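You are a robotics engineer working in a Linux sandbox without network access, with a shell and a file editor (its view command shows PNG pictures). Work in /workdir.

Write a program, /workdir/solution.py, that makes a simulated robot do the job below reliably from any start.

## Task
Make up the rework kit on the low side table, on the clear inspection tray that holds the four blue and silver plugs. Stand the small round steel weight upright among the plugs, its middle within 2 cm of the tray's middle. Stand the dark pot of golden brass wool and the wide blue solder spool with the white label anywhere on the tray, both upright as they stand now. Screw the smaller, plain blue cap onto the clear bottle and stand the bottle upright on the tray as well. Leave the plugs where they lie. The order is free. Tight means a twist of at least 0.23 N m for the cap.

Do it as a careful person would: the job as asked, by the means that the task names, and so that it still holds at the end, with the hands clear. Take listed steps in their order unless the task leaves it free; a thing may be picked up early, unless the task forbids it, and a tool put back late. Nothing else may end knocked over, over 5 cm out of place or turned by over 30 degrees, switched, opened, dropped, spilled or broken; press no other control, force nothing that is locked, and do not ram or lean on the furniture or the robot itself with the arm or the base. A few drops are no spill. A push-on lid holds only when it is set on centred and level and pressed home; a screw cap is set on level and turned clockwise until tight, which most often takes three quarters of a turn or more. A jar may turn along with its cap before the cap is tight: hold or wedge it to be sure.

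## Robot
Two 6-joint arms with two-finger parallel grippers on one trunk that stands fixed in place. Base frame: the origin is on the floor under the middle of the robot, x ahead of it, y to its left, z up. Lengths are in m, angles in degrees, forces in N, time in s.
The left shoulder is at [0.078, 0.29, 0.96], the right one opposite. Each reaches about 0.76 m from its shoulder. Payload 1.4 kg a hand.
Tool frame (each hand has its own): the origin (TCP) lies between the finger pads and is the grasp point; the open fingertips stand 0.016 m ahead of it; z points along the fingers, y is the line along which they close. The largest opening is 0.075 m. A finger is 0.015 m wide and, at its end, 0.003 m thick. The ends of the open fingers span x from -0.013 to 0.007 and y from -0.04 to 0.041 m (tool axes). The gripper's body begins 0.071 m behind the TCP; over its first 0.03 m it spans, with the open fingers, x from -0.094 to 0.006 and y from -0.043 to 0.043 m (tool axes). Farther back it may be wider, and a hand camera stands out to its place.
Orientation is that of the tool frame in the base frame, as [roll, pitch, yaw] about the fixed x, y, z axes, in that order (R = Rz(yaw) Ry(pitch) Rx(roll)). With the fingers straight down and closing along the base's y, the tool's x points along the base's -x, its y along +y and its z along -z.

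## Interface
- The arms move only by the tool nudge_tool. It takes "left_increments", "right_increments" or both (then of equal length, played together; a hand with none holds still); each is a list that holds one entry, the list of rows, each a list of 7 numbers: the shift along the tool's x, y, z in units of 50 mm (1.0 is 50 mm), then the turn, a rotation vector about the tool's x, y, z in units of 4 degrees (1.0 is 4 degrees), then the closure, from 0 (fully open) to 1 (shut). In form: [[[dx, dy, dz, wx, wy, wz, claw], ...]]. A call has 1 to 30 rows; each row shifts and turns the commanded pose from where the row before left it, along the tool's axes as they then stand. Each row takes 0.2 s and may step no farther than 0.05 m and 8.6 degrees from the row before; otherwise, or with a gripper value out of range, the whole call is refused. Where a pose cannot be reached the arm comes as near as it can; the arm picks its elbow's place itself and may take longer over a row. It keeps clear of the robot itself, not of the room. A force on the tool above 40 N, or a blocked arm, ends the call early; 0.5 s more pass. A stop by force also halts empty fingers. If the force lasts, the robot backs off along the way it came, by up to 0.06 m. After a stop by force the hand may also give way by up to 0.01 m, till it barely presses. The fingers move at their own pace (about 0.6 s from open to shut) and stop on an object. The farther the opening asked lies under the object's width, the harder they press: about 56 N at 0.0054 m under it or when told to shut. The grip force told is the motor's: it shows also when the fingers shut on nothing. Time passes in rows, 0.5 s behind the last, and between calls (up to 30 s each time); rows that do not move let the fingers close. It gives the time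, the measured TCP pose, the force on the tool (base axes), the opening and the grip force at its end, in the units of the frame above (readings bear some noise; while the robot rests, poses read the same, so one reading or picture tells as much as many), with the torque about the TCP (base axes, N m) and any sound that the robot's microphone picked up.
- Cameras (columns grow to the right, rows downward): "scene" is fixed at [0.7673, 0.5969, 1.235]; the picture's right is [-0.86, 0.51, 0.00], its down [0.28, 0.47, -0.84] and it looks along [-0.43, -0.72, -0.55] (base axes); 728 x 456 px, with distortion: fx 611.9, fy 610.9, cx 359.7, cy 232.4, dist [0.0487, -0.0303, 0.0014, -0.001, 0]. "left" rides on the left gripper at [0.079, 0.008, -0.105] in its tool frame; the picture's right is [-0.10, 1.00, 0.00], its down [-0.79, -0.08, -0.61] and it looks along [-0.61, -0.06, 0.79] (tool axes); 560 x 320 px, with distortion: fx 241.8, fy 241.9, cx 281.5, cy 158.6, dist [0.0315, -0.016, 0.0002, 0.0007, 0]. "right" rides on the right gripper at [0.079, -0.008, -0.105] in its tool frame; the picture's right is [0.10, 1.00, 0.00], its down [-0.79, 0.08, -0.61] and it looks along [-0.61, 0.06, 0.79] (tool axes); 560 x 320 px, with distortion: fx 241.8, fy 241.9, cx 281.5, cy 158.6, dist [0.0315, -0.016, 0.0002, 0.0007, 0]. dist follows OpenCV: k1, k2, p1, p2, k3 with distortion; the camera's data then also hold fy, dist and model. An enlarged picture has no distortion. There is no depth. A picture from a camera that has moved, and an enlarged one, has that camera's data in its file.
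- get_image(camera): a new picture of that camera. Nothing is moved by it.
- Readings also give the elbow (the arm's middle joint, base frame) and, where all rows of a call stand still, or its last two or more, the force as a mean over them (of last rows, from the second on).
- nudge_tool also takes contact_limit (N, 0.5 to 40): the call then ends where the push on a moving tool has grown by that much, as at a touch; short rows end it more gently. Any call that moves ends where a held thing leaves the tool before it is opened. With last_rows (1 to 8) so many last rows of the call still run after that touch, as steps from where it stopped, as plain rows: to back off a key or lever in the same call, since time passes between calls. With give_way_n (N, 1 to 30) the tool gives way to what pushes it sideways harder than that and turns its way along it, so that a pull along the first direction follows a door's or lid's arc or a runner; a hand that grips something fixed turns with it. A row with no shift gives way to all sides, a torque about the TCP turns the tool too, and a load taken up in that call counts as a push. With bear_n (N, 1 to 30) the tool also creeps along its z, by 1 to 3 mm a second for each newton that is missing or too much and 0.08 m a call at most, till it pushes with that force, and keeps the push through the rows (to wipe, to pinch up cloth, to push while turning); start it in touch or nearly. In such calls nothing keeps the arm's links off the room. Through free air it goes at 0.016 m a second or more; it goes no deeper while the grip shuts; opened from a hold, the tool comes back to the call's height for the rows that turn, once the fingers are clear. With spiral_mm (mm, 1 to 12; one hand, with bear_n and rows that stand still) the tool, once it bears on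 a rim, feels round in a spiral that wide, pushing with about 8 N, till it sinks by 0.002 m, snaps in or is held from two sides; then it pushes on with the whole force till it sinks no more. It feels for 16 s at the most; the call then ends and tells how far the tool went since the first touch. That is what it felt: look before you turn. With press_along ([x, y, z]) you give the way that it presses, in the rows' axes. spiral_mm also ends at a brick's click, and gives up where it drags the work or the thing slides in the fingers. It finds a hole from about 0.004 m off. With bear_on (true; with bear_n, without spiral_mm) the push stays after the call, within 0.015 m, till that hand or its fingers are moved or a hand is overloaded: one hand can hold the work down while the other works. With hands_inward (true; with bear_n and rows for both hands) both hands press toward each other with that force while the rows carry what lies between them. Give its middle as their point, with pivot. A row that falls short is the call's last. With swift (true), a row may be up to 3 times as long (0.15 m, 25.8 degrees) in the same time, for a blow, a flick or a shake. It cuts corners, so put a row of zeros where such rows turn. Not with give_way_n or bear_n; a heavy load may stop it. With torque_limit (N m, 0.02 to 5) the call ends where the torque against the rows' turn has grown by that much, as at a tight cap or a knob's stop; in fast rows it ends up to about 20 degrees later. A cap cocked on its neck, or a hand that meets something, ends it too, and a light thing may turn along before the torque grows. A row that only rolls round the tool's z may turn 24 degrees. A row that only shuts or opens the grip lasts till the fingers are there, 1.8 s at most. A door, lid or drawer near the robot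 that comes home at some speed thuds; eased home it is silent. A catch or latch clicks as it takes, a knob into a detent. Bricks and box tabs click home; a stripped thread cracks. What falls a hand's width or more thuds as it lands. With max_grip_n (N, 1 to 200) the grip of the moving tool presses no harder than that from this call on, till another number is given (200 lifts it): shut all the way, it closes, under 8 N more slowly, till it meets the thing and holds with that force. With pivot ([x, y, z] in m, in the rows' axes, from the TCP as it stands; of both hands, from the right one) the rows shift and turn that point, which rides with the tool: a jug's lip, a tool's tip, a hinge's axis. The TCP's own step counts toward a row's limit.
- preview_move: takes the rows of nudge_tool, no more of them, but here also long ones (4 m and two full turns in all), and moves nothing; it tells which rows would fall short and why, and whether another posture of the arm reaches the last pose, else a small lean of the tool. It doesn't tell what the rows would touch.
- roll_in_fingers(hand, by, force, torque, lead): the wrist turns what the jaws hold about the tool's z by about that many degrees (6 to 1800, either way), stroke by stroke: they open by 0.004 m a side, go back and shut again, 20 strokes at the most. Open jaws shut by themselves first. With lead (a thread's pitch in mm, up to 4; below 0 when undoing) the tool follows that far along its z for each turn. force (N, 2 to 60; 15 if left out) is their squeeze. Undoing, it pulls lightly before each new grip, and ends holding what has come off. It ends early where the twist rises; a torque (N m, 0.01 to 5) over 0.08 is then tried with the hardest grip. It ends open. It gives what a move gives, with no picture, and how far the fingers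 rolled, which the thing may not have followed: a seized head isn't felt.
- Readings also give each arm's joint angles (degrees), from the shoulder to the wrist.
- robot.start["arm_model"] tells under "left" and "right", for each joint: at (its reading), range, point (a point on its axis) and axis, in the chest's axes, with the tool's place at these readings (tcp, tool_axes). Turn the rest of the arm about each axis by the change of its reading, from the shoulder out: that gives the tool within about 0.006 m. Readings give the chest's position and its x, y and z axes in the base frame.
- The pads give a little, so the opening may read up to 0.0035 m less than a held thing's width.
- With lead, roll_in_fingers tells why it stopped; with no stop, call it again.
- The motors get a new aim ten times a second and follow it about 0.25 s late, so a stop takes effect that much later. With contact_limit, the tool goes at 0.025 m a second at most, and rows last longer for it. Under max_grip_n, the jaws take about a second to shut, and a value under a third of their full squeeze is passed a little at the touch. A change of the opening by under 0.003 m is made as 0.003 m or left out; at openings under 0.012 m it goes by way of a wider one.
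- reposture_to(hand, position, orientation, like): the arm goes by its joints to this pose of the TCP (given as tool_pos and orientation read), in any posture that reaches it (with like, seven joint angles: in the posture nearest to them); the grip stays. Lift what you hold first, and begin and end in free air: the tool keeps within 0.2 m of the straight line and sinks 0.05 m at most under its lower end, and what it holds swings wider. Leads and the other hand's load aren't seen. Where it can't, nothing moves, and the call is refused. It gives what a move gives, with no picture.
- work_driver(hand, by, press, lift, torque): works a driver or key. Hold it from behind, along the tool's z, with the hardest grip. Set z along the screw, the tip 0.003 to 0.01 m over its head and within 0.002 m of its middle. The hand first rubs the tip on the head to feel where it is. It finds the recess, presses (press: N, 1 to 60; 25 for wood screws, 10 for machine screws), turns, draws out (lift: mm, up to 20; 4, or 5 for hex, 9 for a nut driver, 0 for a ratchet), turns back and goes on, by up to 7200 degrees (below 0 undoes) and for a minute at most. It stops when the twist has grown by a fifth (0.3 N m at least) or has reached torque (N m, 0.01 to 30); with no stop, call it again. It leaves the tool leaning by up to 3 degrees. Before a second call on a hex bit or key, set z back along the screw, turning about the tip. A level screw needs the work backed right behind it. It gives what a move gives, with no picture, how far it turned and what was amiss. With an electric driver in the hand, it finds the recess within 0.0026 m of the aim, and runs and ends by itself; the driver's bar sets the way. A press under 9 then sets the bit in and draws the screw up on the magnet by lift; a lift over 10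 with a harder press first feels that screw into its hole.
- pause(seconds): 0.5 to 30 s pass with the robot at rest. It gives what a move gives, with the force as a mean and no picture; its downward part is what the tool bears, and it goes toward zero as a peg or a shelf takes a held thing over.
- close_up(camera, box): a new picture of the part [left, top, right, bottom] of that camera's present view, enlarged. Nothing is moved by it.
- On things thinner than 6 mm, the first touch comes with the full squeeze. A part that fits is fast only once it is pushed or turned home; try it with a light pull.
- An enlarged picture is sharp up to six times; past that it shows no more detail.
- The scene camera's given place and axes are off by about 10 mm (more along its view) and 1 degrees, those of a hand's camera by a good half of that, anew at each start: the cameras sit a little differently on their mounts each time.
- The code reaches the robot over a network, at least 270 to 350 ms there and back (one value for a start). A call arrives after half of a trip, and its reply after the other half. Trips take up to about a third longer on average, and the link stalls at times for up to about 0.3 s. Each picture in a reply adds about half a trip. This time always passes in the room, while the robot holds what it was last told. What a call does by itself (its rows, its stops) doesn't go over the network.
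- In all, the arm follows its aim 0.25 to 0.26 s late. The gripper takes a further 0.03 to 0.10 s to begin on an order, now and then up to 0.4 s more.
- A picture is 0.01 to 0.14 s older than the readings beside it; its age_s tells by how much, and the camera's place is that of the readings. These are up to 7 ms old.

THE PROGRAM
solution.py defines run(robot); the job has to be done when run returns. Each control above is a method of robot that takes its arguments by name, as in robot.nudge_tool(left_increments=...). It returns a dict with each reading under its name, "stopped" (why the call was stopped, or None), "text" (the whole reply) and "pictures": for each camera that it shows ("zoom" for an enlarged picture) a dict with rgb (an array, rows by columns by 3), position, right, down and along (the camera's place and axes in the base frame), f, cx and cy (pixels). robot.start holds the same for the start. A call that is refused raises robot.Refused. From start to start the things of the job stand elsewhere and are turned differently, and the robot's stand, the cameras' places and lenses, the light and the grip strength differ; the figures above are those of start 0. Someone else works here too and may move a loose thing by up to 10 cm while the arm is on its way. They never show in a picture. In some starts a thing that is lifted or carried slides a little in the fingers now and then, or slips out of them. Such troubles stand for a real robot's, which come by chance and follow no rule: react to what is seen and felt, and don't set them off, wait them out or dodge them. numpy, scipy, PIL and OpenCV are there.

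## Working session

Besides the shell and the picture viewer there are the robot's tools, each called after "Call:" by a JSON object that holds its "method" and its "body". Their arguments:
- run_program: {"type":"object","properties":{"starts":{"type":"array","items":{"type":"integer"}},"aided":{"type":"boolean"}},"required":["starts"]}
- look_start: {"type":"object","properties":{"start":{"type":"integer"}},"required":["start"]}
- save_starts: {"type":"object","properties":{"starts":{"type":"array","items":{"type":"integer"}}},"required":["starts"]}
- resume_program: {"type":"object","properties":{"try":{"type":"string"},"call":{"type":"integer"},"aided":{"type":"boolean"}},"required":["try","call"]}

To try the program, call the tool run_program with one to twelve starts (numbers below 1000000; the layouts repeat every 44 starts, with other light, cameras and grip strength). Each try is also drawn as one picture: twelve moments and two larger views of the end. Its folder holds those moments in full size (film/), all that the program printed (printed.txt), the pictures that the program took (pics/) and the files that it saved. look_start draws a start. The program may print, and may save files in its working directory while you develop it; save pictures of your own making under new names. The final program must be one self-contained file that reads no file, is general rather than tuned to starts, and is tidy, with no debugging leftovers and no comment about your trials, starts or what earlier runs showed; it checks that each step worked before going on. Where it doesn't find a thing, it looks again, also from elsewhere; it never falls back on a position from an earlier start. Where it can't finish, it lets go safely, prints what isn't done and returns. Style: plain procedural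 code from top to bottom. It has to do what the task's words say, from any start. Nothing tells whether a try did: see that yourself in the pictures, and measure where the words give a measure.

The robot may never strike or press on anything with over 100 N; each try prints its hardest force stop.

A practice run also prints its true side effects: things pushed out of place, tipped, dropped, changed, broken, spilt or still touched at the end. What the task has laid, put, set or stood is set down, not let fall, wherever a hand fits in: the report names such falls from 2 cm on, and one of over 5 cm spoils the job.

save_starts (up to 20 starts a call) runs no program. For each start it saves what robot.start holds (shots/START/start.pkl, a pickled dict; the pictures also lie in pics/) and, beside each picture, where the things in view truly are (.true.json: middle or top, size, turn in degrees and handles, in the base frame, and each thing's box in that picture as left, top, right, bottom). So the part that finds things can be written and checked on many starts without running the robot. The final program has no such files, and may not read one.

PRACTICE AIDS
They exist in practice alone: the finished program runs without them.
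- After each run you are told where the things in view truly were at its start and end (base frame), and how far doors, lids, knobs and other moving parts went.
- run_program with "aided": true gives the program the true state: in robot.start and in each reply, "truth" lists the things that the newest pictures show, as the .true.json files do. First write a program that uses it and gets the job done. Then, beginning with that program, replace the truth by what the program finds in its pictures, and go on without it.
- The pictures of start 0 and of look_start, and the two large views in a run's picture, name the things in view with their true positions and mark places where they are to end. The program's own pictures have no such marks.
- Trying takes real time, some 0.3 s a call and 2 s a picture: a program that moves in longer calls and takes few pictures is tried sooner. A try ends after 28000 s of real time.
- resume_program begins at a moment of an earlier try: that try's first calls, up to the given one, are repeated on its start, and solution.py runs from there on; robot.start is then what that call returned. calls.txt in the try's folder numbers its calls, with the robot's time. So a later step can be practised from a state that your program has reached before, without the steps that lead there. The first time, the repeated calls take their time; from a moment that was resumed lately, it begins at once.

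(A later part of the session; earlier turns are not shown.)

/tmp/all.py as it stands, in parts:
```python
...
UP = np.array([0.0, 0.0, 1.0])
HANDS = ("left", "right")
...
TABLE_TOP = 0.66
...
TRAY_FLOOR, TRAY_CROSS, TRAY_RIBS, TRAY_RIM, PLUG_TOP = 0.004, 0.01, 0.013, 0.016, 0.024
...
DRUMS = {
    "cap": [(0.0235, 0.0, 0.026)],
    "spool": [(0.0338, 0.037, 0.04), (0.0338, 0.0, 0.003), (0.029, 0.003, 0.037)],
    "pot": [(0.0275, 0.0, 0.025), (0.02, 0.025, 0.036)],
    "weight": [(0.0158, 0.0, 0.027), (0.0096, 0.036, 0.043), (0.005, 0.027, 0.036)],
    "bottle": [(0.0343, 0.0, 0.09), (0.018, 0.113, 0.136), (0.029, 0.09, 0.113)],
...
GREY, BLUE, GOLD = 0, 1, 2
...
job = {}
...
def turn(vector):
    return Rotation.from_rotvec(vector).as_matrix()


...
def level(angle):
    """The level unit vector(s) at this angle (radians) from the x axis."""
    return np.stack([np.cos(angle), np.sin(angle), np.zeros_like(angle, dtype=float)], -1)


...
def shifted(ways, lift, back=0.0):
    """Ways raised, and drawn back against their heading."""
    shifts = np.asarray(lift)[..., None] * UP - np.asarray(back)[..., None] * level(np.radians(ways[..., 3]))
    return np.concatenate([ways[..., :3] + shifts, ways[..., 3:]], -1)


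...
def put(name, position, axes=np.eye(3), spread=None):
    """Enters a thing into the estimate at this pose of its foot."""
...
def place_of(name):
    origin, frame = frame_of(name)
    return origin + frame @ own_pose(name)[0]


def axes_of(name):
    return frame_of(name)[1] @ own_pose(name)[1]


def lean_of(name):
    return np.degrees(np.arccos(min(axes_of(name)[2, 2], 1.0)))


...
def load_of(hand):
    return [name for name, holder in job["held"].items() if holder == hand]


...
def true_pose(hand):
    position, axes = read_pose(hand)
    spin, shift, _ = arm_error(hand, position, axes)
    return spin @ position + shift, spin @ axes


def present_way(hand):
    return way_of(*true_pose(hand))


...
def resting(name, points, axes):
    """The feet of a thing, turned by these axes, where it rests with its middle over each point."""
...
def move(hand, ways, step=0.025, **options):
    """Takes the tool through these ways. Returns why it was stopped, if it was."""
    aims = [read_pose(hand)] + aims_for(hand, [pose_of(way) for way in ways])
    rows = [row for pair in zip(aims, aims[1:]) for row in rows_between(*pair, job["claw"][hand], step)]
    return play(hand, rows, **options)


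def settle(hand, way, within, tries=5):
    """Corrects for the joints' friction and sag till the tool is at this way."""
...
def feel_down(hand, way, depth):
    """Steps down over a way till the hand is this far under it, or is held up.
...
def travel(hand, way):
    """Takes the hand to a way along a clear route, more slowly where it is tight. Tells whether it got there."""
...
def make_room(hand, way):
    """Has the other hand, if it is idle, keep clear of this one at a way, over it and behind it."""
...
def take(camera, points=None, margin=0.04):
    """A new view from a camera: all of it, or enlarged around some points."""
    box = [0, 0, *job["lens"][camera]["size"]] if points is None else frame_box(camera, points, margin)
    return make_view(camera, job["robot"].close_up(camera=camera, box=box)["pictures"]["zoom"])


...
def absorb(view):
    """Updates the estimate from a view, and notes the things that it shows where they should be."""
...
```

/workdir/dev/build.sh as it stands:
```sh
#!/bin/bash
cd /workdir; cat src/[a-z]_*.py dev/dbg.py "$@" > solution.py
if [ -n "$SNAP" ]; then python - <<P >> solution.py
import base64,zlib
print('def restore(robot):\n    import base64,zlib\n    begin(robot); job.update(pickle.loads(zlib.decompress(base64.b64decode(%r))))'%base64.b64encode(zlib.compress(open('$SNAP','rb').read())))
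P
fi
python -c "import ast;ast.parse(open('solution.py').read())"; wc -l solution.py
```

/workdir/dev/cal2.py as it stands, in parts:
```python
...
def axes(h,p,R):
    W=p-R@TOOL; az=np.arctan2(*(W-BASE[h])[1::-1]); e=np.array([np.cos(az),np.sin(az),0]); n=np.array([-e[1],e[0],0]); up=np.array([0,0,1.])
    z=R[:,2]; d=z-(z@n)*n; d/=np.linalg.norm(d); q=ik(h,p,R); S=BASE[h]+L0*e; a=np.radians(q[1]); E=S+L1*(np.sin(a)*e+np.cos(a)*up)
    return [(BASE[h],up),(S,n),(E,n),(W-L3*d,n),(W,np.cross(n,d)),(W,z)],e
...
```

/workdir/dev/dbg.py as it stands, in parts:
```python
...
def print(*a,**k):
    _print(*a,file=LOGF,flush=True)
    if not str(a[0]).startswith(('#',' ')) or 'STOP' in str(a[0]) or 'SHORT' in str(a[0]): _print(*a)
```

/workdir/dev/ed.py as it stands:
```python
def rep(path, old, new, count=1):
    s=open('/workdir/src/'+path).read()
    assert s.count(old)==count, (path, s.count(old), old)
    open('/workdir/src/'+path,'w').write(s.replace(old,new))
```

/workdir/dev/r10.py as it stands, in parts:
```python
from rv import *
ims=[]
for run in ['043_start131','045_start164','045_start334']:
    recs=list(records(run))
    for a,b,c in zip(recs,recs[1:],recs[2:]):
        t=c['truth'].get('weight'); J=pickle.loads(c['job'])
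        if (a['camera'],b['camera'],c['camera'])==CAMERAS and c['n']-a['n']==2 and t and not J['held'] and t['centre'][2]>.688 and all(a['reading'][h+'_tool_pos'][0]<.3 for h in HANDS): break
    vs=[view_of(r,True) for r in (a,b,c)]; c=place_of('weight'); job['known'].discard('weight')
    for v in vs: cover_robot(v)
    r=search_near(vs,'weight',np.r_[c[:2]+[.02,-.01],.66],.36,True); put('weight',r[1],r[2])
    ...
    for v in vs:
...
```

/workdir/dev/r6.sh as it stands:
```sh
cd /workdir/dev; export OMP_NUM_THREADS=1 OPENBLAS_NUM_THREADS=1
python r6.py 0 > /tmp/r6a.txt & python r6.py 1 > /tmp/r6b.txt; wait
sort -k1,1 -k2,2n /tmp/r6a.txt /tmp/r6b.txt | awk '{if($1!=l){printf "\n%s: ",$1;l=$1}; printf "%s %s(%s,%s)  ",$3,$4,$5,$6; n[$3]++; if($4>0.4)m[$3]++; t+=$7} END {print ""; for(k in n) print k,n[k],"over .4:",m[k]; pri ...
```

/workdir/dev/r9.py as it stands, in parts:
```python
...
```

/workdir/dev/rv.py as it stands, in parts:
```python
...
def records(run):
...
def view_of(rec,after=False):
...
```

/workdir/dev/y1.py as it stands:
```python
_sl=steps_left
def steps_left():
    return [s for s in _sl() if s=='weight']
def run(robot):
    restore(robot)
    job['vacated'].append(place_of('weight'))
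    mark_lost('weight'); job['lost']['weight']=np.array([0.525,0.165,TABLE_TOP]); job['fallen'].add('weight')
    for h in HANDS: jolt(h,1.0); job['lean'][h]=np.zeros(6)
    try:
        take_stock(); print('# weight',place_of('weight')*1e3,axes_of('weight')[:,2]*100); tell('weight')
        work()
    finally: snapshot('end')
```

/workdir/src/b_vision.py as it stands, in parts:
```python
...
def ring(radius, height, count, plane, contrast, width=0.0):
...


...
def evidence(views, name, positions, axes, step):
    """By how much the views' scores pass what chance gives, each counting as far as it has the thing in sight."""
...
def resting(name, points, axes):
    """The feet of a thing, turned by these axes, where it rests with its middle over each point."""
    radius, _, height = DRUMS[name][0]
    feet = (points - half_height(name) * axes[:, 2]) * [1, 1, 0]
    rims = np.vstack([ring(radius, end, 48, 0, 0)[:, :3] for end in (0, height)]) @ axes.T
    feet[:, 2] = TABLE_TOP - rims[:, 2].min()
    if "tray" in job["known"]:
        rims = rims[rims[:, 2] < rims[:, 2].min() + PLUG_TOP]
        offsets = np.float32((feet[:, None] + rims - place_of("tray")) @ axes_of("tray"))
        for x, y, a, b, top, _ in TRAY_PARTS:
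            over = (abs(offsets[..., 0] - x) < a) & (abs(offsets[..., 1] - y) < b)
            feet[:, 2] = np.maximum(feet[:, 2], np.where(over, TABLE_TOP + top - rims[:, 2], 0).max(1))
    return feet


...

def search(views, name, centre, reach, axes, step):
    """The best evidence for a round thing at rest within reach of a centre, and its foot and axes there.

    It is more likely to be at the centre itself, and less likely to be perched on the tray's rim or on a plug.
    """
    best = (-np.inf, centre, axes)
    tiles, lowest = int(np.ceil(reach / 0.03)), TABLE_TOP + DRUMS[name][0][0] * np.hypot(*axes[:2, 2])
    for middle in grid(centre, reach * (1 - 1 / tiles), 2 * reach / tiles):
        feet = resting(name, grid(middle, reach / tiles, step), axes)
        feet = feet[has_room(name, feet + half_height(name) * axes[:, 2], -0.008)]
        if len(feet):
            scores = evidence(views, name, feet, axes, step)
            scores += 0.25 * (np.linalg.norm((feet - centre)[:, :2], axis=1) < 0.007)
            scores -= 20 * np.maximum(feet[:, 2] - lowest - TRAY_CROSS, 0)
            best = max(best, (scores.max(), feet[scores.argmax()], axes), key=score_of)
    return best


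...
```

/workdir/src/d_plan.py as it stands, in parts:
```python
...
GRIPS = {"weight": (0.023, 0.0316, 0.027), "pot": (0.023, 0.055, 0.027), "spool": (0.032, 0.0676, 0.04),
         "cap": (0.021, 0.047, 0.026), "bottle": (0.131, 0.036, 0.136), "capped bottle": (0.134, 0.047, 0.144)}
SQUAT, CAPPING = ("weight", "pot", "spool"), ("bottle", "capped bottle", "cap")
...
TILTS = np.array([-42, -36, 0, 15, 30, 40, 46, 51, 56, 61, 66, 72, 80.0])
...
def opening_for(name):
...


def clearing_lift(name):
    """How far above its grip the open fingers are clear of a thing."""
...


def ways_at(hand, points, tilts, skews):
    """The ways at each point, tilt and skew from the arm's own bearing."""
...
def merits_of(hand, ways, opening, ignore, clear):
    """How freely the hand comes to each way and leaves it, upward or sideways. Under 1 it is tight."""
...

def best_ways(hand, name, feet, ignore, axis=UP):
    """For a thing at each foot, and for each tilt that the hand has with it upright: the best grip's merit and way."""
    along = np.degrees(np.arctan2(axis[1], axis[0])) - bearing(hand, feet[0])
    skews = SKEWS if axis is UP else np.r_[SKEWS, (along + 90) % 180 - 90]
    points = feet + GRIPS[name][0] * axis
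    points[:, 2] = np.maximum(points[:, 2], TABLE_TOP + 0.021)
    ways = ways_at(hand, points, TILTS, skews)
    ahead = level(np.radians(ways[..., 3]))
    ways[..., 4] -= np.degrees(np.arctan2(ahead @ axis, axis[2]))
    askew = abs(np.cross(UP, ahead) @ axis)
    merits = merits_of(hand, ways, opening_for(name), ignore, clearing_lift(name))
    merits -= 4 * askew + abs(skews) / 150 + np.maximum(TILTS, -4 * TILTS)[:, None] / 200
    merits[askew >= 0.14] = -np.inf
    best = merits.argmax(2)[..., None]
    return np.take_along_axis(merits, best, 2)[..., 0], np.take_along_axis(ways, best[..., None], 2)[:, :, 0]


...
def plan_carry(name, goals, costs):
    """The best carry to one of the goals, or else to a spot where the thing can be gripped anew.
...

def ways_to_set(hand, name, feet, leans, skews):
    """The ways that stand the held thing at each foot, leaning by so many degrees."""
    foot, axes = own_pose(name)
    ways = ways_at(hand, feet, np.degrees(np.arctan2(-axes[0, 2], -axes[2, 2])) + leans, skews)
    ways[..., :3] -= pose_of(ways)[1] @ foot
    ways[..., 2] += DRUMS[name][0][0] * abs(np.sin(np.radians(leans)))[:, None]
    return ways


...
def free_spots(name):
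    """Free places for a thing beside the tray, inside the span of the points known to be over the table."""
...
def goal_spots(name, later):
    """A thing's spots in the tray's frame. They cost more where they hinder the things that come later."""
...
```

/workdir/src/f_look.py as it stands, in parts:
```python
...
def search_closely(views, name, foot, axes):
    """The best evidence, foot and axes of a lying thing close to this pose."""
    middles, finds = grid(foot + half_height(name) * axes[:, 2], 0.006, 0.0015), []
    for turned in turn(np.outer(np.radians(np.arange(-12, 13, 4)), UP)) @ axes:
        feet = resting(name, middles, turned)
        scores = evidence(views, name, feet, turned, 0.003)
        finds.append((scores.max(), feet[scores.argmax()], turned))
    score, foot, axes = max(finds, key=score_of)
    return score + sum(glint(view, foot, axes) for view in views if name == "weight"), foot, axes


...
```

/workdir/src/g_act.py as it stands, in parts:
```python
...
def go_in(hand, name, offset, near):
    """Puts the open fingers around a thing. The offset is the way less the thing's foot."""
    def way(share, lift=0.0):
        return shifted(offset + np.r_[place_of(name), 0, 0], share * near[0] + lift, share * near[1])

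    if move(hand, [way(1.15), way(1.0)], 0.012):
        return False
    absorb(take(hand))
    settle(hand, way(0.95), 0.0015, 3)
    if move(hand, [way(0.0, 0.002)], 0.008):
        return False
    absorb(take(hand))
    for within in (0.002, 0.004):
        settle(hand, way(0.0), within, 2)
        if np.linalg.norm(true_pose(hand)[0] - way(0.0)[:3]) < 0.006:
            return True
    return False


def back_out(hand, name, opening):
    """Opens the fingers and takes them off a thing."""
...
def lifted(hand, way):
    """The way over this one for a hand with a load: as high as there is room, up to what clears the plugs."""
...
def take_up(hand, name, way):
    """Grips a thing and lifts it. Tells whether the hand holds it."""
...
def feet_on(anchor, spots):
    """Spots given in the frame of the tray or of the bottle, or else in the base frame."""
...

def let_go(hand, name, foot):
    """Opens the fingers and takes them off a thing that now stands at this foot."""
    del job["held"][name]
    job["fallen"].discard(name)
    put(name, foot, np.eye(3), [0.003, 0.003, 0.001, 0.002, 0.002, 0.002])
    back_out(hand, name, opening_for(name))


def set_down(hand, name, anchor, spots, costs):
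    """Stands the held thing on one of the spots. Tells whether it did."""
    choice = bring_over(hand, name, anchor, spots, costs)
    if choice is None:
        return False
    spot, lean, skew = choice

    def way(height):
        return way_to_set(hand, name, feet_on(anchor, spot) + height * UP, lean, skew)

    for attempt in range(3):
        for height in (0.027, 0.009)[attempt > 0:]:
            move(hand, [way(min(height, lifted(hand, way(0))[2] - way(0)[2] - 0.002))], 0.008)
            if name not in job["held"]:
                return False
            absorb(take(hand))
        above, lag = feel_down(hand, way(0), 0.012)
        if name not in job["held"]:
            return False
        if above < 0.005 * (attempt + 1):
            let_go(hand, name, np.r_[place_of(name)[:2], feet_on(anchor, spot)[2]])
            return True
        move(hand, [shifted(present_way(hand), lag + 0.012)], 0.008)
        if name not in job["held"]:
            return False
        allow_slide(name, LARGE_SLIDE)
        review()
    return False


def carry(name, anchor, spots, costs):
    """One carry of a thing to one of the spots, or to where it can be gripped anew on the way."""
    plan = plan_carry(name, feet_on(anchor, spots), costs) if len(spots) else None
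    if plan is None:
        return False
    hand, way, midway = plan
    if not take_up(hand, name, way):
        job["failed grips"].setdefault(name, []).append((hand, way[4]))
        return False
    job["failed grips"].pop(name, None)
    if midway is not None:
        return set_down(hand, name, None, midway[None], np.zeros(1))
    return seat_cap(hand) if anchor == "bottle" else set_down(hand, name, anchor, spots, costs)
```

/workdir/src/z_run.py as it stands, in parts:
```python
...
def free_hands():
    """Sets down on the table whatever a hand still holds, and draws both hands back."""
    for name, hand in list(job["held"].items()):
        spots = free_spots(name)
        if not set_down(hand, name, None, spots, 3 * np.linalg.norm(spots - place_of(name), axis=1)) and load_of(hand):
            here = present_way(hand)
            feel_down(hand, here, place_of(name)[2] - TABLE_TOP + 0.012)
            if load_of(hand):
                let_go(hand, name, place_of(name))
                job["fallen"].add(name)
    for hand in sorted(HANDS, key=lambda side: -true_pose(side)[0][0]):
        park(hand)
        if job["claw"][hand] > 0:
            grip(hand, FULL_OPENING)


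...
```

View /tmp/a.png

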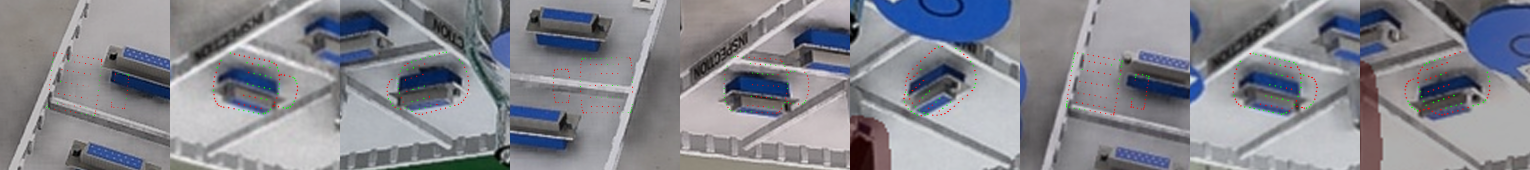

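```bash
cd /workdir/dev && export OMP_NUM_THREADS=1 OPENBLAS_NUM_THREADS=1 && python - <<'E'
from ed import rep
rep('b_vision.py','''def search(views, name, centre, reach, axes, step):
    """The best evidence for a round thing at rest within reach of a centre, and its foot and axes there.

    It is more likely to be at the centre itself, and less likely to be perched on the tray's rim or on a plug.
    """
    best = (-np.inf, centre, axes)
    tiles, lowest = int(np.ceil(reach / 0.03)), TABLE_TOP + DRUMS[name][0][0] * np.hypot(*axes[:2, 2])
''','''def perch_cost(name, feet, axes):
    """A thing is less likely to be perched on the tray's rim or on a plug, least of all on its side."""
    lowest = TABLE_TOP + DRUMS[name][0][0] * np.hypot(*axes[:2, 2])
    return (80 if axes[2, 2] < 0.1 else 20) * np.maximum(feet[:, 2] - lowest - TRAY_CROSS, 0)


def search(views, name, centre, reach, axes, step):
    """The best evidence, foot and axes of a round thing at rest near a centre, where it is most likely to be."""
    best, tiles = (-np.inf, centre, axes), int(np.ceil(reach / 0.03))
''')
rep('b_vision.py','''            scores = evidence(views, name, feet, axes, step)
            scores += 0.25 * (np.linalg.norm((feet - centre)[:, :2], axis=1) < 0.007)
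            scores -= 20 * np.maximum(feet[:, 2] - lowest - TRAY_CROSS, 0)
''','''            scores = evidence(views, name, feet, axes, step) - perch_cost(name, feet, axes)
            scores += 0.25 * (np.linalg.norm((feet - centre)[:, :2], axis=1) < 0.007)
''')
rep('f_look.py',"scores = evidence(views, name, feet, turned, 0.003)\n","scores = evidence(views, name, feet, turned, 0.003) - perch_cost(name, feet, turned)\n")
E
(python r9.py 0 > /tmp/r9a.txt & python r9.py 1 > /tmp/r9b.txt; wait); cat /tmp/r9a.txt /tmp/r9b.txt | grep BAD; bash r6.sh | tail -7
```

```text
043_start131 1 BAD 0.60 0.21 75 90
043_start164 1 BAD 0.37 0.30 69 90
045_start164 1 BAD 0.40 0.30 71 90
045_start333 1 BAD 0.35 0.32 33 90
043_start128 1 BAD 0.53 0.45 73 90
044_start141 1 BAD 0.25 -0.00 37 90
044_start164 1 BAD 0.38 0.27 71 90
044_start208 1 BAD 0.29 0.23 59 90
044_start315 1 BAD 0.09 0.09 245 0
045_start200 1 BAD 0.26 0.23 278 0
045_start332 1 BAD 0.18 0.12 29 0
045_start334 1 BAD 0.44 0.16 68 90
045_start336 1 BAD 0.15 0.16 259 0
037_start49: ok 0.60(5,4)  ok 0.46(3,2)  ok 0.68(3,2)  ok 0.42(2,4)  ok 0.79(5,4)  ok 0.29(3,4)  
037_start52: ok 0.98(2,0)  ok 0.84(2,0)  ok 0.92(2,2)  ok 0.84(1,0)  ok 0.99(2,0)  ok 0.93(2,0)  
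037_start55: ok 0.68(1,0)  ok 0.54(1,4)  ok 0.74(2,0)  ok 0.59(1,0)  ok 0.43(3,0)  ok 0.49(1,0)  
049_start1039: ok 0.83(3,0)  ok 0.80(5,4)  ok 0.83(2,6)  ok 0.44(3,0)  ok 0.76(2,6)  ok 0.59(4,2)  
near 2 over .4: 1
ok 44 over .4: 37
time 7.43478
```

```bash
cd /workdir/dev && export OMP_NUM_THREADS=1 OPENBLAS_NUM_THREADS=1 && python - <<'E'
from ed import rep
rep('b_vision.py','''    rims = np.vstack([ring(radius, end, 48, 0, 0)[:, :3] for end in (0, height)]) @ axes.T
''','''    levels = np.linspace(0, height, 2 + int(height / 0.015 * np.hypot(*axes[:2, 2])))
    rims = np.vstack([ring(radius, z, 48, GREY, 0)[:, :3] for z in levels]) @ axes.T
''')
E
sed -i "s/\['043_start131','045_start164','045_start334'\]/['043_start131','043_start128','045_start334']/" r10.py; python r10.py
```

```text
043_start131 0.6021124404019432 [-2.3  72.51 26.05] [-0.02  1.    0.  ] [(np.float64(0.22), 0.14), (np.float64(0.38), 0.14), (np.float64(0.49), 0.11)]
043_start128 0.533519925985489 [-1.9  71.96 26.18] [-0.1   0.99  0.  ] [(np.float64(0.15), 0.13), (np.float64(0.44), 0.14), (np.float64(0.53), 0.0)]
045_start334 0.44390769569503397 [ -2.39 -70.47  25.82] [0. 1. 0.] [(np.float64(0.39), 0.0), (np.float64(0.3), 0.14), (np.float64(0.32), 0.0)]
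```

View /tmp/a.png

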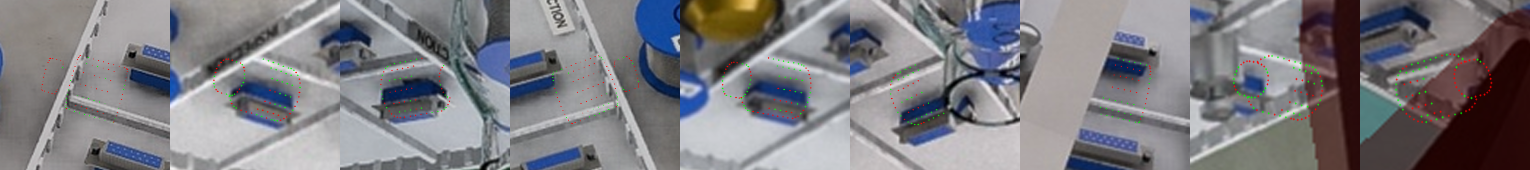

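```bash
cd /workdir/dev && export OMP_NUM_THREADS=1 OPENBLAS_NUM_THREADS=1 && python - <<'E'
from ed import rep
rep('b_vision.py','''    """A thing is less likely to be perched on the tray's rim or on a plug, least of all on its side."""
    lowest = TABLE_TOP + DRUMS[name][0][0] * np.hypot(*axes[:2, 2])
    return (80 if axes[2, 2] < 0.1 else 20) * np.maximum(feet[:, 2] - lowest - TRAY_CROSS, 0)
''','''    """A thing is less likely to be perched on the tray's rim or on a plug. On its side it would roll off a rib, too."""
    heights = feet[:, 2] - TABLE_TOP - DRUMS[name][0][0] * np.hypot(*axes[:2, 2])
    return np.maximum(100 * (heights - TRAY_FLOOR) if axes[2, 2] < 0.1 else 20 * (heights - TRAY_CROSS), 0)
''')
E
(python r9.py 0 > /tmp/r9a.txt & python r9.py 1 > /tmp/r9b.txt; wait); cat /tmp/r9a.txt /tmp/r9b.txt | grep BAD
```

```text
044_start141 1 BAD 0.04 -0.00 358 0
044_start208 1 BAD 0.24 0.23 366 0
044_start315 1 BAD 0.09 0.09 245 0
045_start200 1 BAD 0.26 0.23 278 0
045_start332 1 BAD 0.18 0.12 29 0
045_start334 1 BAD 0.20 0.16 385 0
045_start336 1 BAD 0.15 0.16 259 0
```

```bash
cd /workdir/dev && export OMP_NUM_THREADS=1 OPENBLAS_NUM_THREADS=1 && python - <<'E'
from ed import rep
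rep('d_plan.py','''    points = feet + GRIPS[name][0] * axis
    points[:, 2] = np.maximum(points[:, 2], TABLE_TOP + 0.021)
    ways = ways_at(hand, points, TILTS, skews)
''','''    ways = ways_at(hand, grip_points(name, feet, axis), TILTS, skews)
''')
rep('d_plan.py','''def best_ways(hand, name, feet, ignore, axis=UP):''','''def grip_points(name, feet, axis):
    """Where a thing is gripped: on its axis, but high enough for the fingertips to clear the table."""
    return np.maximum(feet + GRIPS[name][0] * axis, [-np.inf, -np.inf, TABLE_TOP + 0.021])


def best_ways(hand, name, feet, ignore, axis=UP):''')
rep('d_plan.py','''def ways_to_set(hand, name, feet, leans, skews):''','''def plan_lay_anew(name):
    """How a lying thing is taken from above and laid down again, where and as it can be stood up.

    Returns the merit, the hand, and the ways to take it and to lay it.
    """
    def merits(hand, ways):
        return merits_of(hand, ways, opening_for(name), (name,), clearing_lift(name))

    axis, spots, tilts = axes_of(name)[:, 2], free_spots(name)[::2], np.array([-12, 0, 15, 30, 42, 52.0])
    point, skews = grip_points(name, place_of(name), axis), np.arange(-180, 180, 15.0)
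    points = spots + max(DRUMS[name][0][0], 0.021) * UP
    best = (-np.inf, None, None, None)
    for hand in HANDS if len(spots) else ():
        # By spot and skew: how well it can be stood up if its top points along the heading, and if against it.
        stands = best_ways(hand, name, spots, (name,))[0][..., None]
        onward = [np.minimum(merits(hand, ways_at(hand, points, TILTS + lean, skews)), stands).max(1)
                  for lean in (-90, 90)]
        lays = ways_at(hand, points, tilts, skews)
        lay_merits = merits(hand, lays) - np.linalg.norm(points - point, axis=1)[:, None, None] - abs(skews) / 300
        for ahead, (same, turned) in ((axis, onward), (-axis, onward[::-1])):
            picks = np.array([[*point, np.degrees(np.arctan2(ahead[1], ahead[0])), tilt] for tilt in tilts])
            after = np.maximum(same, np.roll(turned, len(skews) // 2, 1))[:, None]
            totals = sum(np.minimum(part, 1.5) for part in (merits(hand, picks)[:, None], lay_merits, after))
            index = np.unravel_index(totals.argmax(), totals.shape)
            best = max(best, (totals.max(), hand, picks[index[1]], lays[index]), key=score_of)
    return best


def ways_to_set(hand, name, feet, leans, skews):''')
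rep('g_act.py','''    def way(share, lift=0.0):
        return shifted(offset + np.r_[place_of(name), 0, 0], share * near[0] + lift, share * near[1])

    if move(hand, [way(1.15), way(1.0)], 0.012):
        return False
    absorb(take(hand))
    settle(hand, way(0.95), 0.0015, 3)
    if move(hand, [way(0.0, 0.002)], 0.008):
        return False
    absorb(take(hand))
    for within in (0.002, 0.004):
        settle(hand, way(0.0), within, 2)
        if np.linalg.norm(true_pose(hand)[0] - way(0.0)[:3]) < 0.006:
            return True
    return False
''','''    def way(share, lift=0.002):
        return shifted(offset + np.r_[place_of(name), 0, 0], share * near[0] + lift, share * near[1])

    def miss():
        return np.linalg.norm(true_pose(hand)[0] - way(0.0, 0.0)[:3])

    for _ in range(3):
        if move(hand, [way(1.15), way(1.0)], 0.012):
            return False
        absorb(take(hand))
        settle(hand, way(0.95), 0.0015, 3)
        if move(hand, [way(0.0)], 0.008):
            return False
        absorb(take(hand))
        # Where a fingertip has landed on the thing, it is lifted off again rather than pressed past it.
        for within in (0.002, 0.004) if miss() < 0.014 else ():
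            settle(hand, way(0.0, 0.0), within, 2)
            if miss() < 0.006:
                return True
    return False
''')
rep('g_act.py','''def let_go(hand, name, foot):
    """Opens the fingers and takes them off a thing that now stands at this foot."""
    del job["held"][name]
    job["fallen"].discard(name)
    put(name, foot, np.eye(3), [0.003, 0.003, 0.001, 0.002, 0.002, 0.002])
    back_out(hand, name, opening_for(name))
''','''def let_go(hand, name, foot, axes, lean):
    """Opens the fingers and takes them off a thing that rests at this pose, its lean being so uncertain."""
    del job["held"][name]
    put(name, foot, axes, [0.003, 0.003, 0.001, lean, lean, lean])
    back_out(hand, name, opening_for(name))


def lay_down(hand):
    """Lowers what a hand holds, as it is and where it is, till it rests on something, and lets go of it."""
    for name in load_of(hand):
        feel_down(hand, present_way(hand), place_of(name)[2] - TABLE_TOP + 0.012)
        if load_of(hand):
            job["fallen"].add(name)
            let_go(hand, name, place_of(name), axes_of(name), 0.1)
''')
rep('g_act.py','''            let_go(hand, name, np.r_[place_of(name)[:2], feet_on(anchor, spot)[2]])
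''','''            job["fallen"].discard(name)
            let_go(hand, name, np.r_[place_of(name)[:2], feet_on(anchor, spot)[2]], np.eye(3), 0.002)
''')
rep('g_act.py','''def carry(name, anchor, spots, costs):''','''def lay_anew(name):
    """Turns a lying thing round on the table, so that it can be stood up."""
    _, hand, pick, lay = plan_lay_anew(name)
    if hand and take_up(hand, name, pick):
        make_room(hand, lay)
        travel(hand, lifted(hand, lay))
        lay_down(hand)


def carry(name, anchor, spots, costs):''')
rep('g_act.py','''    if plan is None:
        return False
    hand, way, midway = plan''','''    if plan is None:
        if name in SQUAT and lean_of(name) > 70:
            lay_anew(name)
        return False
    hand, way, midway = plan''')
rep('z_run.py','''        if not set_down(hand, name, None, spots, 3 * np.linalg.norm(spots - place_of(name), axis=1)) and load_of(hand):
            here = present_way(hand)
            feel_down(hand, here, place_of(name)[2] - TABLE_TOP + 0.012)
            if load_of(hand):
                let_go(hand, name, place_of(name))
                job["fallen"].add(name)
''','''        set_down(hand, name, None, spots, 3 * np.linalg.norm(spots - place_of(name), axis=1))
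        lay_down(hand)
''')
E
cat > r1.py <<'E'
from rv import *
recs=list(records('049_start1039'))
rec=recs[2]; view_of(rec,True)
job['lost']={}
name='weight'
def lie(p,ang):
    ax=turn(np.pi/2*level(np.radians(ang+90.0)))
    foot=resting(name,np.array([[*p,0]]),ax)[0]
    put(name,foot,ax); job['fallen'].add(name)
for p in [(0.553,0.177),(0.45,0.17),(0.53,0.06),(0.53,-0.05),(0.40,-0.07),(0.63,0.115),(0.60,-0.095),(0.72,0.08)][int(sys.argv[1])::2]:
    s=''
    for ang in (0,40,80,180,250,290,330):
        lie(p,ang); t=time.time()
        m,h,pick,lay=plan_lay_anew(name); t=time.time()-t
        if h is None: s+='      .     '; continue
        sense=np.cos(np.radians(pick[3]-ang))>0
        lie(lay[:2],lay[3]+180*(not sense))
        spots,costs=goal_spots(name,[])
        r=plan_carry(name,feet_on('tray',spots),costs)
        s+=' %s%3.0f %.1f>%s '%(h[0],pick[4],m,'no' if r is None else r[0][0]+('d' if r[2] is None else 'm'))
    print(p,s,'%.0fs'%t,flush=True)
E
(python r1.py 0 & python r1.py 1; wait)
```

```text
(0.553, 0.177)  l 15 4.5>ld  l 30 3.6>ld  l 15 4.5>ld  l 30 4.5>lm  l-12 4.5>lm  l 30 4.5>ld  l 15 4.5>ld  2s
(0.45, 0.17)  l-12 4.5>lm  l-12 4.5>lm  l-12 4.5>lm  l 30 4.5>lm  l  0 4.5>lm  l  0 4.5>lm  l  0 4.5>lm  2s
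(0.53, 0.06)  l 15 4.5>ld  l 15 4.5>ld  l-12 4.5>lm  l 15 4.5>lm  l 30 4.5>ld  l 42 4.1>ld  l 15 4.0>ld  2s
(0.53, -0.05)       .           .           .           .           .           .           .      2s
(0.63, 0.115)  l 42 4.1>ld       .           .      l 42 3.5>lm       .      l 42 4.2>ld  l 42 4.2>ld  2s
(0.4, -0.07)  l 42 4.4>ld  l  0 4.5>lm  l 30 3.9>lm  l 42 4.5>lm  l 15 4.0>lm  l 42 4.0>ld  l 42 4.4>ld  2s
(0.72, 0.08)       .           .           .           .           .           .           .      2s
(0.6, -0.095)       .           .           .           .      r 52 3.3>lm       .           .      2s
```

```bash
cd /workdir && grep -n "let_go(" src/*.py; grep -n '.\{121,\}' src/*.py; SNAP=runs/048_start1039/survey.pkl dev/build.sh dev/y1.py
```

```text
src/g_act.py:157:def let_go(hand, name, foot, axes, lean):
src/g_act.py:170:            let_go(hand, name, place_of(name), axes_of(name), 0.1)
src/g_act.py:194:            let_go(hand, name, np.r_[place_of(name)[:2], feet_on(anchor, spot)[2]], np.eye(3), 0.002)
2360 solution.py
```

Call:
{"method": "resume_program", "body": {"try": "047_start1039", "call": 27, "aided": true}}

```text
start 1039: the program ran to its end; ended at 374 s after 145 calls; force stops 0; side effects: none; picture: runs/050_start1039/film.png
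truly, at the start (base frame, m): test weight middle [0.43, 0.184, 0.682], turned 81.0 degrees; parts tray middle [0.66, -0.006, 0.668], turned 81.0 degrees; brass wool pot middle [0.448, 0.082, 0.678], turned 9.0 degrees; solder spool middle [0.468, -0.002, 0.68], turned -11.0 degrees; brine bottle middle [0.472, -0.113, 0.728], turned 72.0 degrees; cap middle [0.373, 0.02, 0.673], turned 90.0 degrees; data plug middle [0.6, -0.037, 0.674], turned 171.0 degrees
truly, at the end (base frame, m): test weight middle [0.663, -0.005, 0.692], turned -91.0 degrees; parts tray middle [0.66, -0.006, 0.668], turned 81.0 degrees; brass wool pot middle [0.448, 0.082, 0.678], turned 9.0 degrees; solder spool middle [0.468, -0.002, 0.68], turned -11.0 degrees; brine bottle middle [0.472, -0.113, 0.728], turned 72.0 degrees; cap middle [0.373, 0.02, 0.673], turned 90.0 degrees
#21 STOP stopped in row 5 (left hand): the held thing left the tool; the commanded pose is now the measured one
The weight has slipped out of the left hand.
```

```bash
cd /workdir && cut -c1-170 runs/050_start1039/log.txt | grep -v "search tray\|travel(\|find_lost() -> True 0s" | sed 's/ cap\[.*wei/ wei/; s/ bot\[.*//' | head -70
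```

```text
#0-3 review() -> True s:bcpst l:bcpst r:bcpst 2s cap[11  5  0] spo[11  6  0] pot[10  6  1]
#6 search weight 3 views reach 0.36 -> 0.83 [534.1 157.5 675.8] lean 90 6s
#3-6 find_lost() -> True 7s 
# weight [532.5 159.  675.7] [74.1 66.9  5.1]
   true weight [0.541, 0.168, 0.676] yaw 130.0 tilt 90 age 0
#6-6 plan_carry(weight) -> None 2s 
#9-12 review() -> True s:cptw l:tw r:bcpstw 2s wei[ -8 -10  22]
#6-12 come_over(left weight [549. 174. 681.  42.  15.]) -> [22.  0.] 3s 
#12-19 go_in(left weight [17. 15.  5. 42. 15.]) -> True 1s 
#21 STOP stopped in row 5 (left hand): the held thing left the tool; the commanded pose is now the measured one
The weight has slipped out of the left hand.
#6-21 take_up(left weight [549. 174. 681.  42.  15.]) -> False 3s 
#6-21 do_step(weight) -> False 7s 
#24-27 review() -> True s:bcpst l:bcpst r:bcpst 1s cap[12  4  0] spo[12  5  0] pot[11  4  1]
#30 search weight 3 views reach 0.36 -> 0.89 [530.6 161.3 675.8] lean 90 7s
#27-30 find_lost() -> True 8s 
#30-30 plan_carry(weight) -> None 2s 
#33-36 review() -> True s:ctw l:tw r:bcpstw 2s wei[ -8 -10  22]
#30-36 come_over(left weight [545. 178. 681.  42.   0.]) -> [22.  0.] 2s 
#36-45 go_in(left weight [16. 15.  5. 42.  0.]) -> True 1s 
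#30-47 take_up(left weight [545. 178. 681.  42.   0.]) -> True 3s 
#65 touch -41.1 7.5 weight est [-252.7  117.5   18.5] true [-250.  147.   -6.] F [-4.1, 0.6, 5.7]
#30-67 do_step(weight) -> False 9s 
#70-73 review() -> True s:bcpstw l:bcpstw r:bcpstw 2s wei[  6 -19  24]
#73-73 plan_carry(weight) -> left [427. 142. 681. -99.  55.] [0.4 0.2 0.7] 2s 
#75-78 review() -> True s:bcpstw l:cpstw r:bcpstw 2s wei[  6 -19  23]
#73-78 come_over(left weight [427. 142. 681. -99.  55.]) -> [22.  0.] 2s 
#78-84 go_in(left weight [  4.  22.   3. -99.  55.]) -> True 1s 
#73-86 take_up(left weight [427. 142. 681. -99.  55.]) -> True 3s 
#88-91 review() -> True s:bst l:cpsw r:bcpst 2s wei[13  5 -1]
#101 touch -1.2 7.9 weight est [-250.8  158.7   -0.7] true [-251.  162.    0.] F [-4.7, 0.7, 3.4]
#86-103 set_down(left weight) -> True 5s 
#73-103 do_step(weight) -> True 9s 
#106-109 review() -> True s:bcpstw l:bcpstw r:bcpst 2s wei[12  2  0]
#109-109 plan_carry(weight) -> right [420. 158. 682.  39.  51.] None 1s 
#115 search bottle 3 views reach 0.12 -> 0.50 [ 485.3 -108.4  660. ] lean 0 0s
#112-115 review() -> True s:bcpstw l:cptw r:ptw 2s wei[12  2  0]
#109-115 come_over(right weight [420. 158. 682.  39.  51.]) -> [22.  0.] 3s 
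#115-123 go_in(right weight [ 0.  0. 23. 39. 51.]) -> True 1s 
#109-125 take_up(right weight [420. 158. 682.  39.  51.]) -> True 3s 
#126-129 review() -> True s:bcpstw l:bcpst r:tw 2s wei[11  6 -1]
#136 touch -13.3 0.0 weight est [-1.6 -2.9 -3.3] true [ 2.  0. 11.] F [3.1, 2.1, -3.2]
#125-138 set_down(right weight tray) -> True 5s 
#109-138 do_step(weight) -> True 9s 
#145 search weight 3 views reach 0.12 -> 0.55 [673.1  -1.  670. ] lean 0 0s
#142-145 review() -> True s:bcpstw l:bcpstw r:bcpstw 2s wei[10  4  0]
```

```bash
cd /workdir && ls && wc -l src/*.py && grep -n '.\{121,\}' src/*.py; cat dev/build.sh; diff -r src bak/src_0650 | head -500
```

```text
bak
dev
pics
runs
shots
solution.py
src
start0
summ.py
summ2.py
   308 src/a_head.py
   442 src/b_vision.py
   158 src/c_body.py
   399 src/d_plan.py
   137 src/e_move.py
   312 src/f_look.py
   227 src/g_act.py
   178 src/h_cap.py
    85 src/z_run.py
  2246 total
#!/bin/bash
cd /workdir; cat src/[a-z]_*.py dev/dbg.py "$@" > solution.py
if [ -n "$SNAP" ]; then python - <<P >> solution.py
import base64,zlib
print('def restore(robot):\n    import base64,zlib\n    begin(robot); job.update(pickle.loads(zlib.decompress(base64.b64decode(%r))))'%base64.b64encode(zlib.compress(open('$SNAP','rb').read())))
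P
fi
python -c "import ast;ast.parse(open('solution.py').read())"; wc -l solution.py
diff -r src/b_vision.py bak/src_0650/b_vision.py
82c82
<         parts.append(rows[wall_shows != (facing * (eye[2] - heights[end]) > 0)])
---
>         parts.append(rows[wall_shows != (end == 1 and eye[2] > heights[1])])
160,164d159
<     if name == "weight" and axes[2, 2] < 0.5:
<         # On its side it shows little outline, but streaks of light all along its wall.
<         sides = level(np.arctan2(near[1], near[0]) + np.radians([-50, -25, 0, 25, 50]))
<         count, radius = int(6.5 * np.hypot(*unit(near)[:2])), DRUMS[name][0][0]
<         parts += [straight(radius * n + 0.004 * UP, radius * n + 0.023 * UP, count, n, GREY, 0) for n in sides]
309,310c304
<     levels = np.linspace(0, height, 2 + int(height / 0.015 * np.hypot(*axes[:2, 2])))
<     rims = np.vstack([ring(radius, z, 48, GREY, 0)[:, :3] for z in levels]) @ axes.T
---
>     rims = np.vstack([ring(radius, end, 48, 0, 0)[:, :3] for end in (0, height)]) @ axes.T
325,330d318
< def perch_cost(name, feet, axes):
<     """A thing is less likely to be perched on the tray's rim or on a plug. On its side it would roll off a rib, too."""
<     heights = feet[:, 2] - TABLE_TOP - DRUMS[name][0][0] * np.hypot(*axes[:2, 2])
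<     return np.maximum(100 * (heights - TRAY_FLOOR) if axes[2, 2] < 0.1 else 20 * (heights - TRAY_CROSS), 0)
< 
< 
332,333c320,325
<     """The best evidence, foot and axes of a round thing at rest near a centre, where it is most likely to be."""
<     best, tiles = (-np.inf, centre, axes), int(np.ceil(reach / 0.03))
---
>     """The best evidence for a round thing at rest within reach of a centre, and its foot and axes there.
> 
>     It is more likely to be at the centre itself, and less likely to be perched on the tray's rim or on a plug.
>     """
>     best = (-np.inf, centre, axes)
>     tiles, lowest = int(np.ceil(reach / 0.03)), TABLE_TOP + DRUMS[name][0][0] * np.hypot(*axes[:2, 2])
336c328
<         feet = feet[has_room(name, feet + half_height(name) * axes[:, 2], -0.008)]
---
>         feet = feet[has_room(name, feet, -0.01)]
338c330
<             scores = evidence(views, name, feet, axes, step) - perch_cost(name, feet, axes)
---
>             scores = evidence(views, name, feet, axes, step)
339a332
>             scores -= 20 * np.maximum(feet[:, 2] - lowest - TRAY_CROSS, 0)
diff -r src/d_plan.py bak/src_0650/d_plan.py
54,58d53
< def grip_points(name, feet, axis):
<     """Where a thing is gripped: on its axis, but high enough for the fingertips to clear the table."""
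<     return np.maximum(feet + GRIPS[name][0] * axis, [-np.inf, -np.inf, TABLE_TOP + 0.021])
< 
< 
63c58,60
<     ways = ways_at(hand, grip_points(name, feet, axis), TILTS, skews)
---
>     points = feet + GRIPS[name][0] * axis
>     points[:, 2] = np.maximum(points[:, 2], TABLE_TOP + 0.021)
>     ways = ways_at(hand, points, TILTS, skews)
116,143d112
< 
< 
< def plan_lay_anew(name):
<     """How a lying thing is taken from above and laid down again, where and as it can be stood up.
< 
<     Returns the merit, the hand, and the ways to take it and to lay it.
<     """
<     def merits(hand, ways):
<         return merits_of(hand, ways, opening_for(name), (name,), clearing_lift(name))
< 
<     axis, spots, tilts = axes_of(name)[:, 2], free_spots(name)[::2], np.array([-12, 0, 15, 30, 42, 52.0])
<     point, skews = grip_points(name, place_of(name), axis), np.arange(-180, 180, 15.0)
<     points = spots + max(DRUMS[name][0][0], 0.021) * UP
<     best = (-np.inf, None, None, None)
<     for hand in HANDS if len(spots) else ():
<         # By spot and skew: how well it can be stood up if its top points along the heading, and if against it.
<         stands = best_ways(hand, name, spots, (name,))[0][..., None]
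<         onward = [np.minimum(merits(hand, ways_at(hand, points, TILTS + lean, skews)), stands).max(1)
<                   for lean in (-90, 90)]
<         lays = ways_at(hand, points, tilts, skews)
<         lay_merits = merits(hand, lays) - np.linalg.norm(points - point, axis=1)[:, None, None] - abs(skews) / 300
<         for ahead, (same, turned) in ((axis, onward), (-axis, onward[::-1])):
<             picks = np.array([[*point, np.degrees(np.arctan2(ahead[1], ahead[0])), tilt] for tilt in tilts])
<             after = np.maximum(same, np.roll(turned, len(skews) // 2, 1))[:, None]
<             totals = sum(np.minimum(part, 1.5) for part in (merits(hand, picks)[:, None], lay_merits, after))
<             index = np.unravel_index(totals.argmax(), totals.shape)
<             best = max(best, (totals.max(), hand, picks[index[1]], lays[index]), key=score_of)
<     return best
diff -r src/f_look.py bak/src_0650/f_look.py
150,160d149
< def glint(view, foot, axes):
<     """How much more a view varies over a weight's knob than a shadow would. It tells a lying weight's ends apart."""
<     eye = camera_pose(view)[0]
<     knob = np.vstack([ring(0.004 + 0.003 * (z > 0.035), z, 8, GREY, 0)[:, :3] for z in (0.031, 0.034, 0.036, 0.04)])
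<     points = foot + knob @ axes.T
<     pixels = project(view, points)[0]
<     shows = ~behind_drum(knob, (eye - foot) @ axes, DRUMS["weight"][0], 0.0) & ~is_covered(view, pixels)
<     greys = sample(view["planes"], pixels)[shows & unhidden(points, eye, "weight"), GREY]
<     return len(greys) / len(knob) * (min(greys.std(), 25) - 15) / 70 if len(greys) else 0.0
< 
< 
166c155
<         scores = evidence(views, name, feet, turned, 0.003) - perch_cost(name, feet, turned)
---
>         scores = evidence(views, name, feet, turned, 0.003)
168,169c157
<     score, foot, axes = max(finds, key=score_of)
<     return score + sum(glint(view, foot, axes) for view in views if name == "weight"), foot, axes
---
>     return max(finds, key=score_of)
diff -r src/g_act.py bak/src_0650/g_act.py
56c56
<     def way(share, lift=0.002):
---
>     def way(share, lift=0.0):
59,74c59,69
<     def miss():
<         return np.linalg.norm(true_pose(hand)[0] - way(0.0, 0.0)[:3])
< 
<     for _ in range(3):
<         if move(hand, [way(1.15), way(1.0)], 0.012):
<             return False
<         absorb(take(hand))
<         settle(hand, way(0.95), 0.0015, 3)
<         if move(hand, [way(0.0)], 0.008):
<             return False
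<         absorb(take(hand))
<         # Where a fingertip has landed on the thing, it is lifted off again rather than pressed past it.
<         for within in (0.002, 0.004) if miss() < 0.014 else ():
<             settle(hand, way(0.0, 0.0), within, 2)
<             if miss() < 0.006:
<                 return True
---
>     if move(hand, [way(1.15), way(1.0)], 0.012):
>         return False
>     absorb(take(hand))
>     settle(hand, way(0.95), 0.0015, 3)
>     if move(hand, [way(0.0, 0.002)], 0.008):
>         return False
>     absorb(take(hand))
>     for within in (0.002, 0.004):
>         settle(hand, way(0.0), within, 2)
>         if np.linalg.norm(true_pose(hand)[0] - way(0.0)[:3]) < 0.006:
>             return True
157,158c152,153
< def let_go(hand, name, foot, axes, lean):
<     """Opens the fingers and takes them off a thing that rests at this pose, its lean being so uncertain."""
---
> def let_go(hand, name, foot):
>     """Opens the fingers and takes them off a thing that now stands at this foot."""
160c155,156
<     put(name, foot, axes, [0.003, 0.003, 0.001, lean, lean, lean])
---
>     job["fallen"].discard(name)
>     put(name, foot, np.eye(3), [0.003, 0.003, 0.001, 0.002, 0.002, 0.002])
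164,172d159
< def lay_down(hand):
<     """Lowers what a hand holds, as it is and where it is, till it rests on something, and lets go of it."""
<     for name in load_of(hand):
<         feel_down(hand, present_way(hand), place_of(name)[2] - TABLE_TOP + 0.012)
<         if load_of(hand):
<             job["fallen"].add(name)
<             let_go(hand, name, place_of(name), axes_of(name), 0.1)
< 
< 
193,194c180
<             job["fallen"].discard(name)
<             let_go(hand, name, np.r_[place_of(name)[:2], feet_on(anchor, spot)[2]], np.eye(3), 0.002)
---
>             let_go(hand, name, np.r_[place_of(name)[:2], feet_on(anchor, spot)[2]])
204,212d189
< def lay_anew(name):
<     """Turns a lying thing round on the table, so that it can be stood up."""
<     _, hand, pick, lay = plan_lay_anew(name)
<     if hand and take_up(hand, name, pick):
<         make_room(hand, lay)
<         travel(hand, lifted(hand, lay))
<         lay_down(hand)
< 
< 
217,218d193
<         if name in SQUAT and lean_of(name) > 70:
<             lay_anew(name)
diff -r src/z_run.py bak/src_0650/z_run.py
39,40c39,44
<         set_down(hand, name, None, spots, 3 * np.linalg.norm(spots - place_of(name), axis=1))
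<         lay_down(hand)
---
>         if not set_down(hand, name, None, spots, 3 * np.linalg.norm(spots - place_of(name), axis=1)) and load_of(hand):
>             here = present_way(hand)
>             feel_down(hand, here, place_of(name)[2] - TABLE_TOP + 0.012)
>             if load_of(hand):
>                 let_go(hand, name, place_of(name))
>                 job["fallen"].add(name)
```

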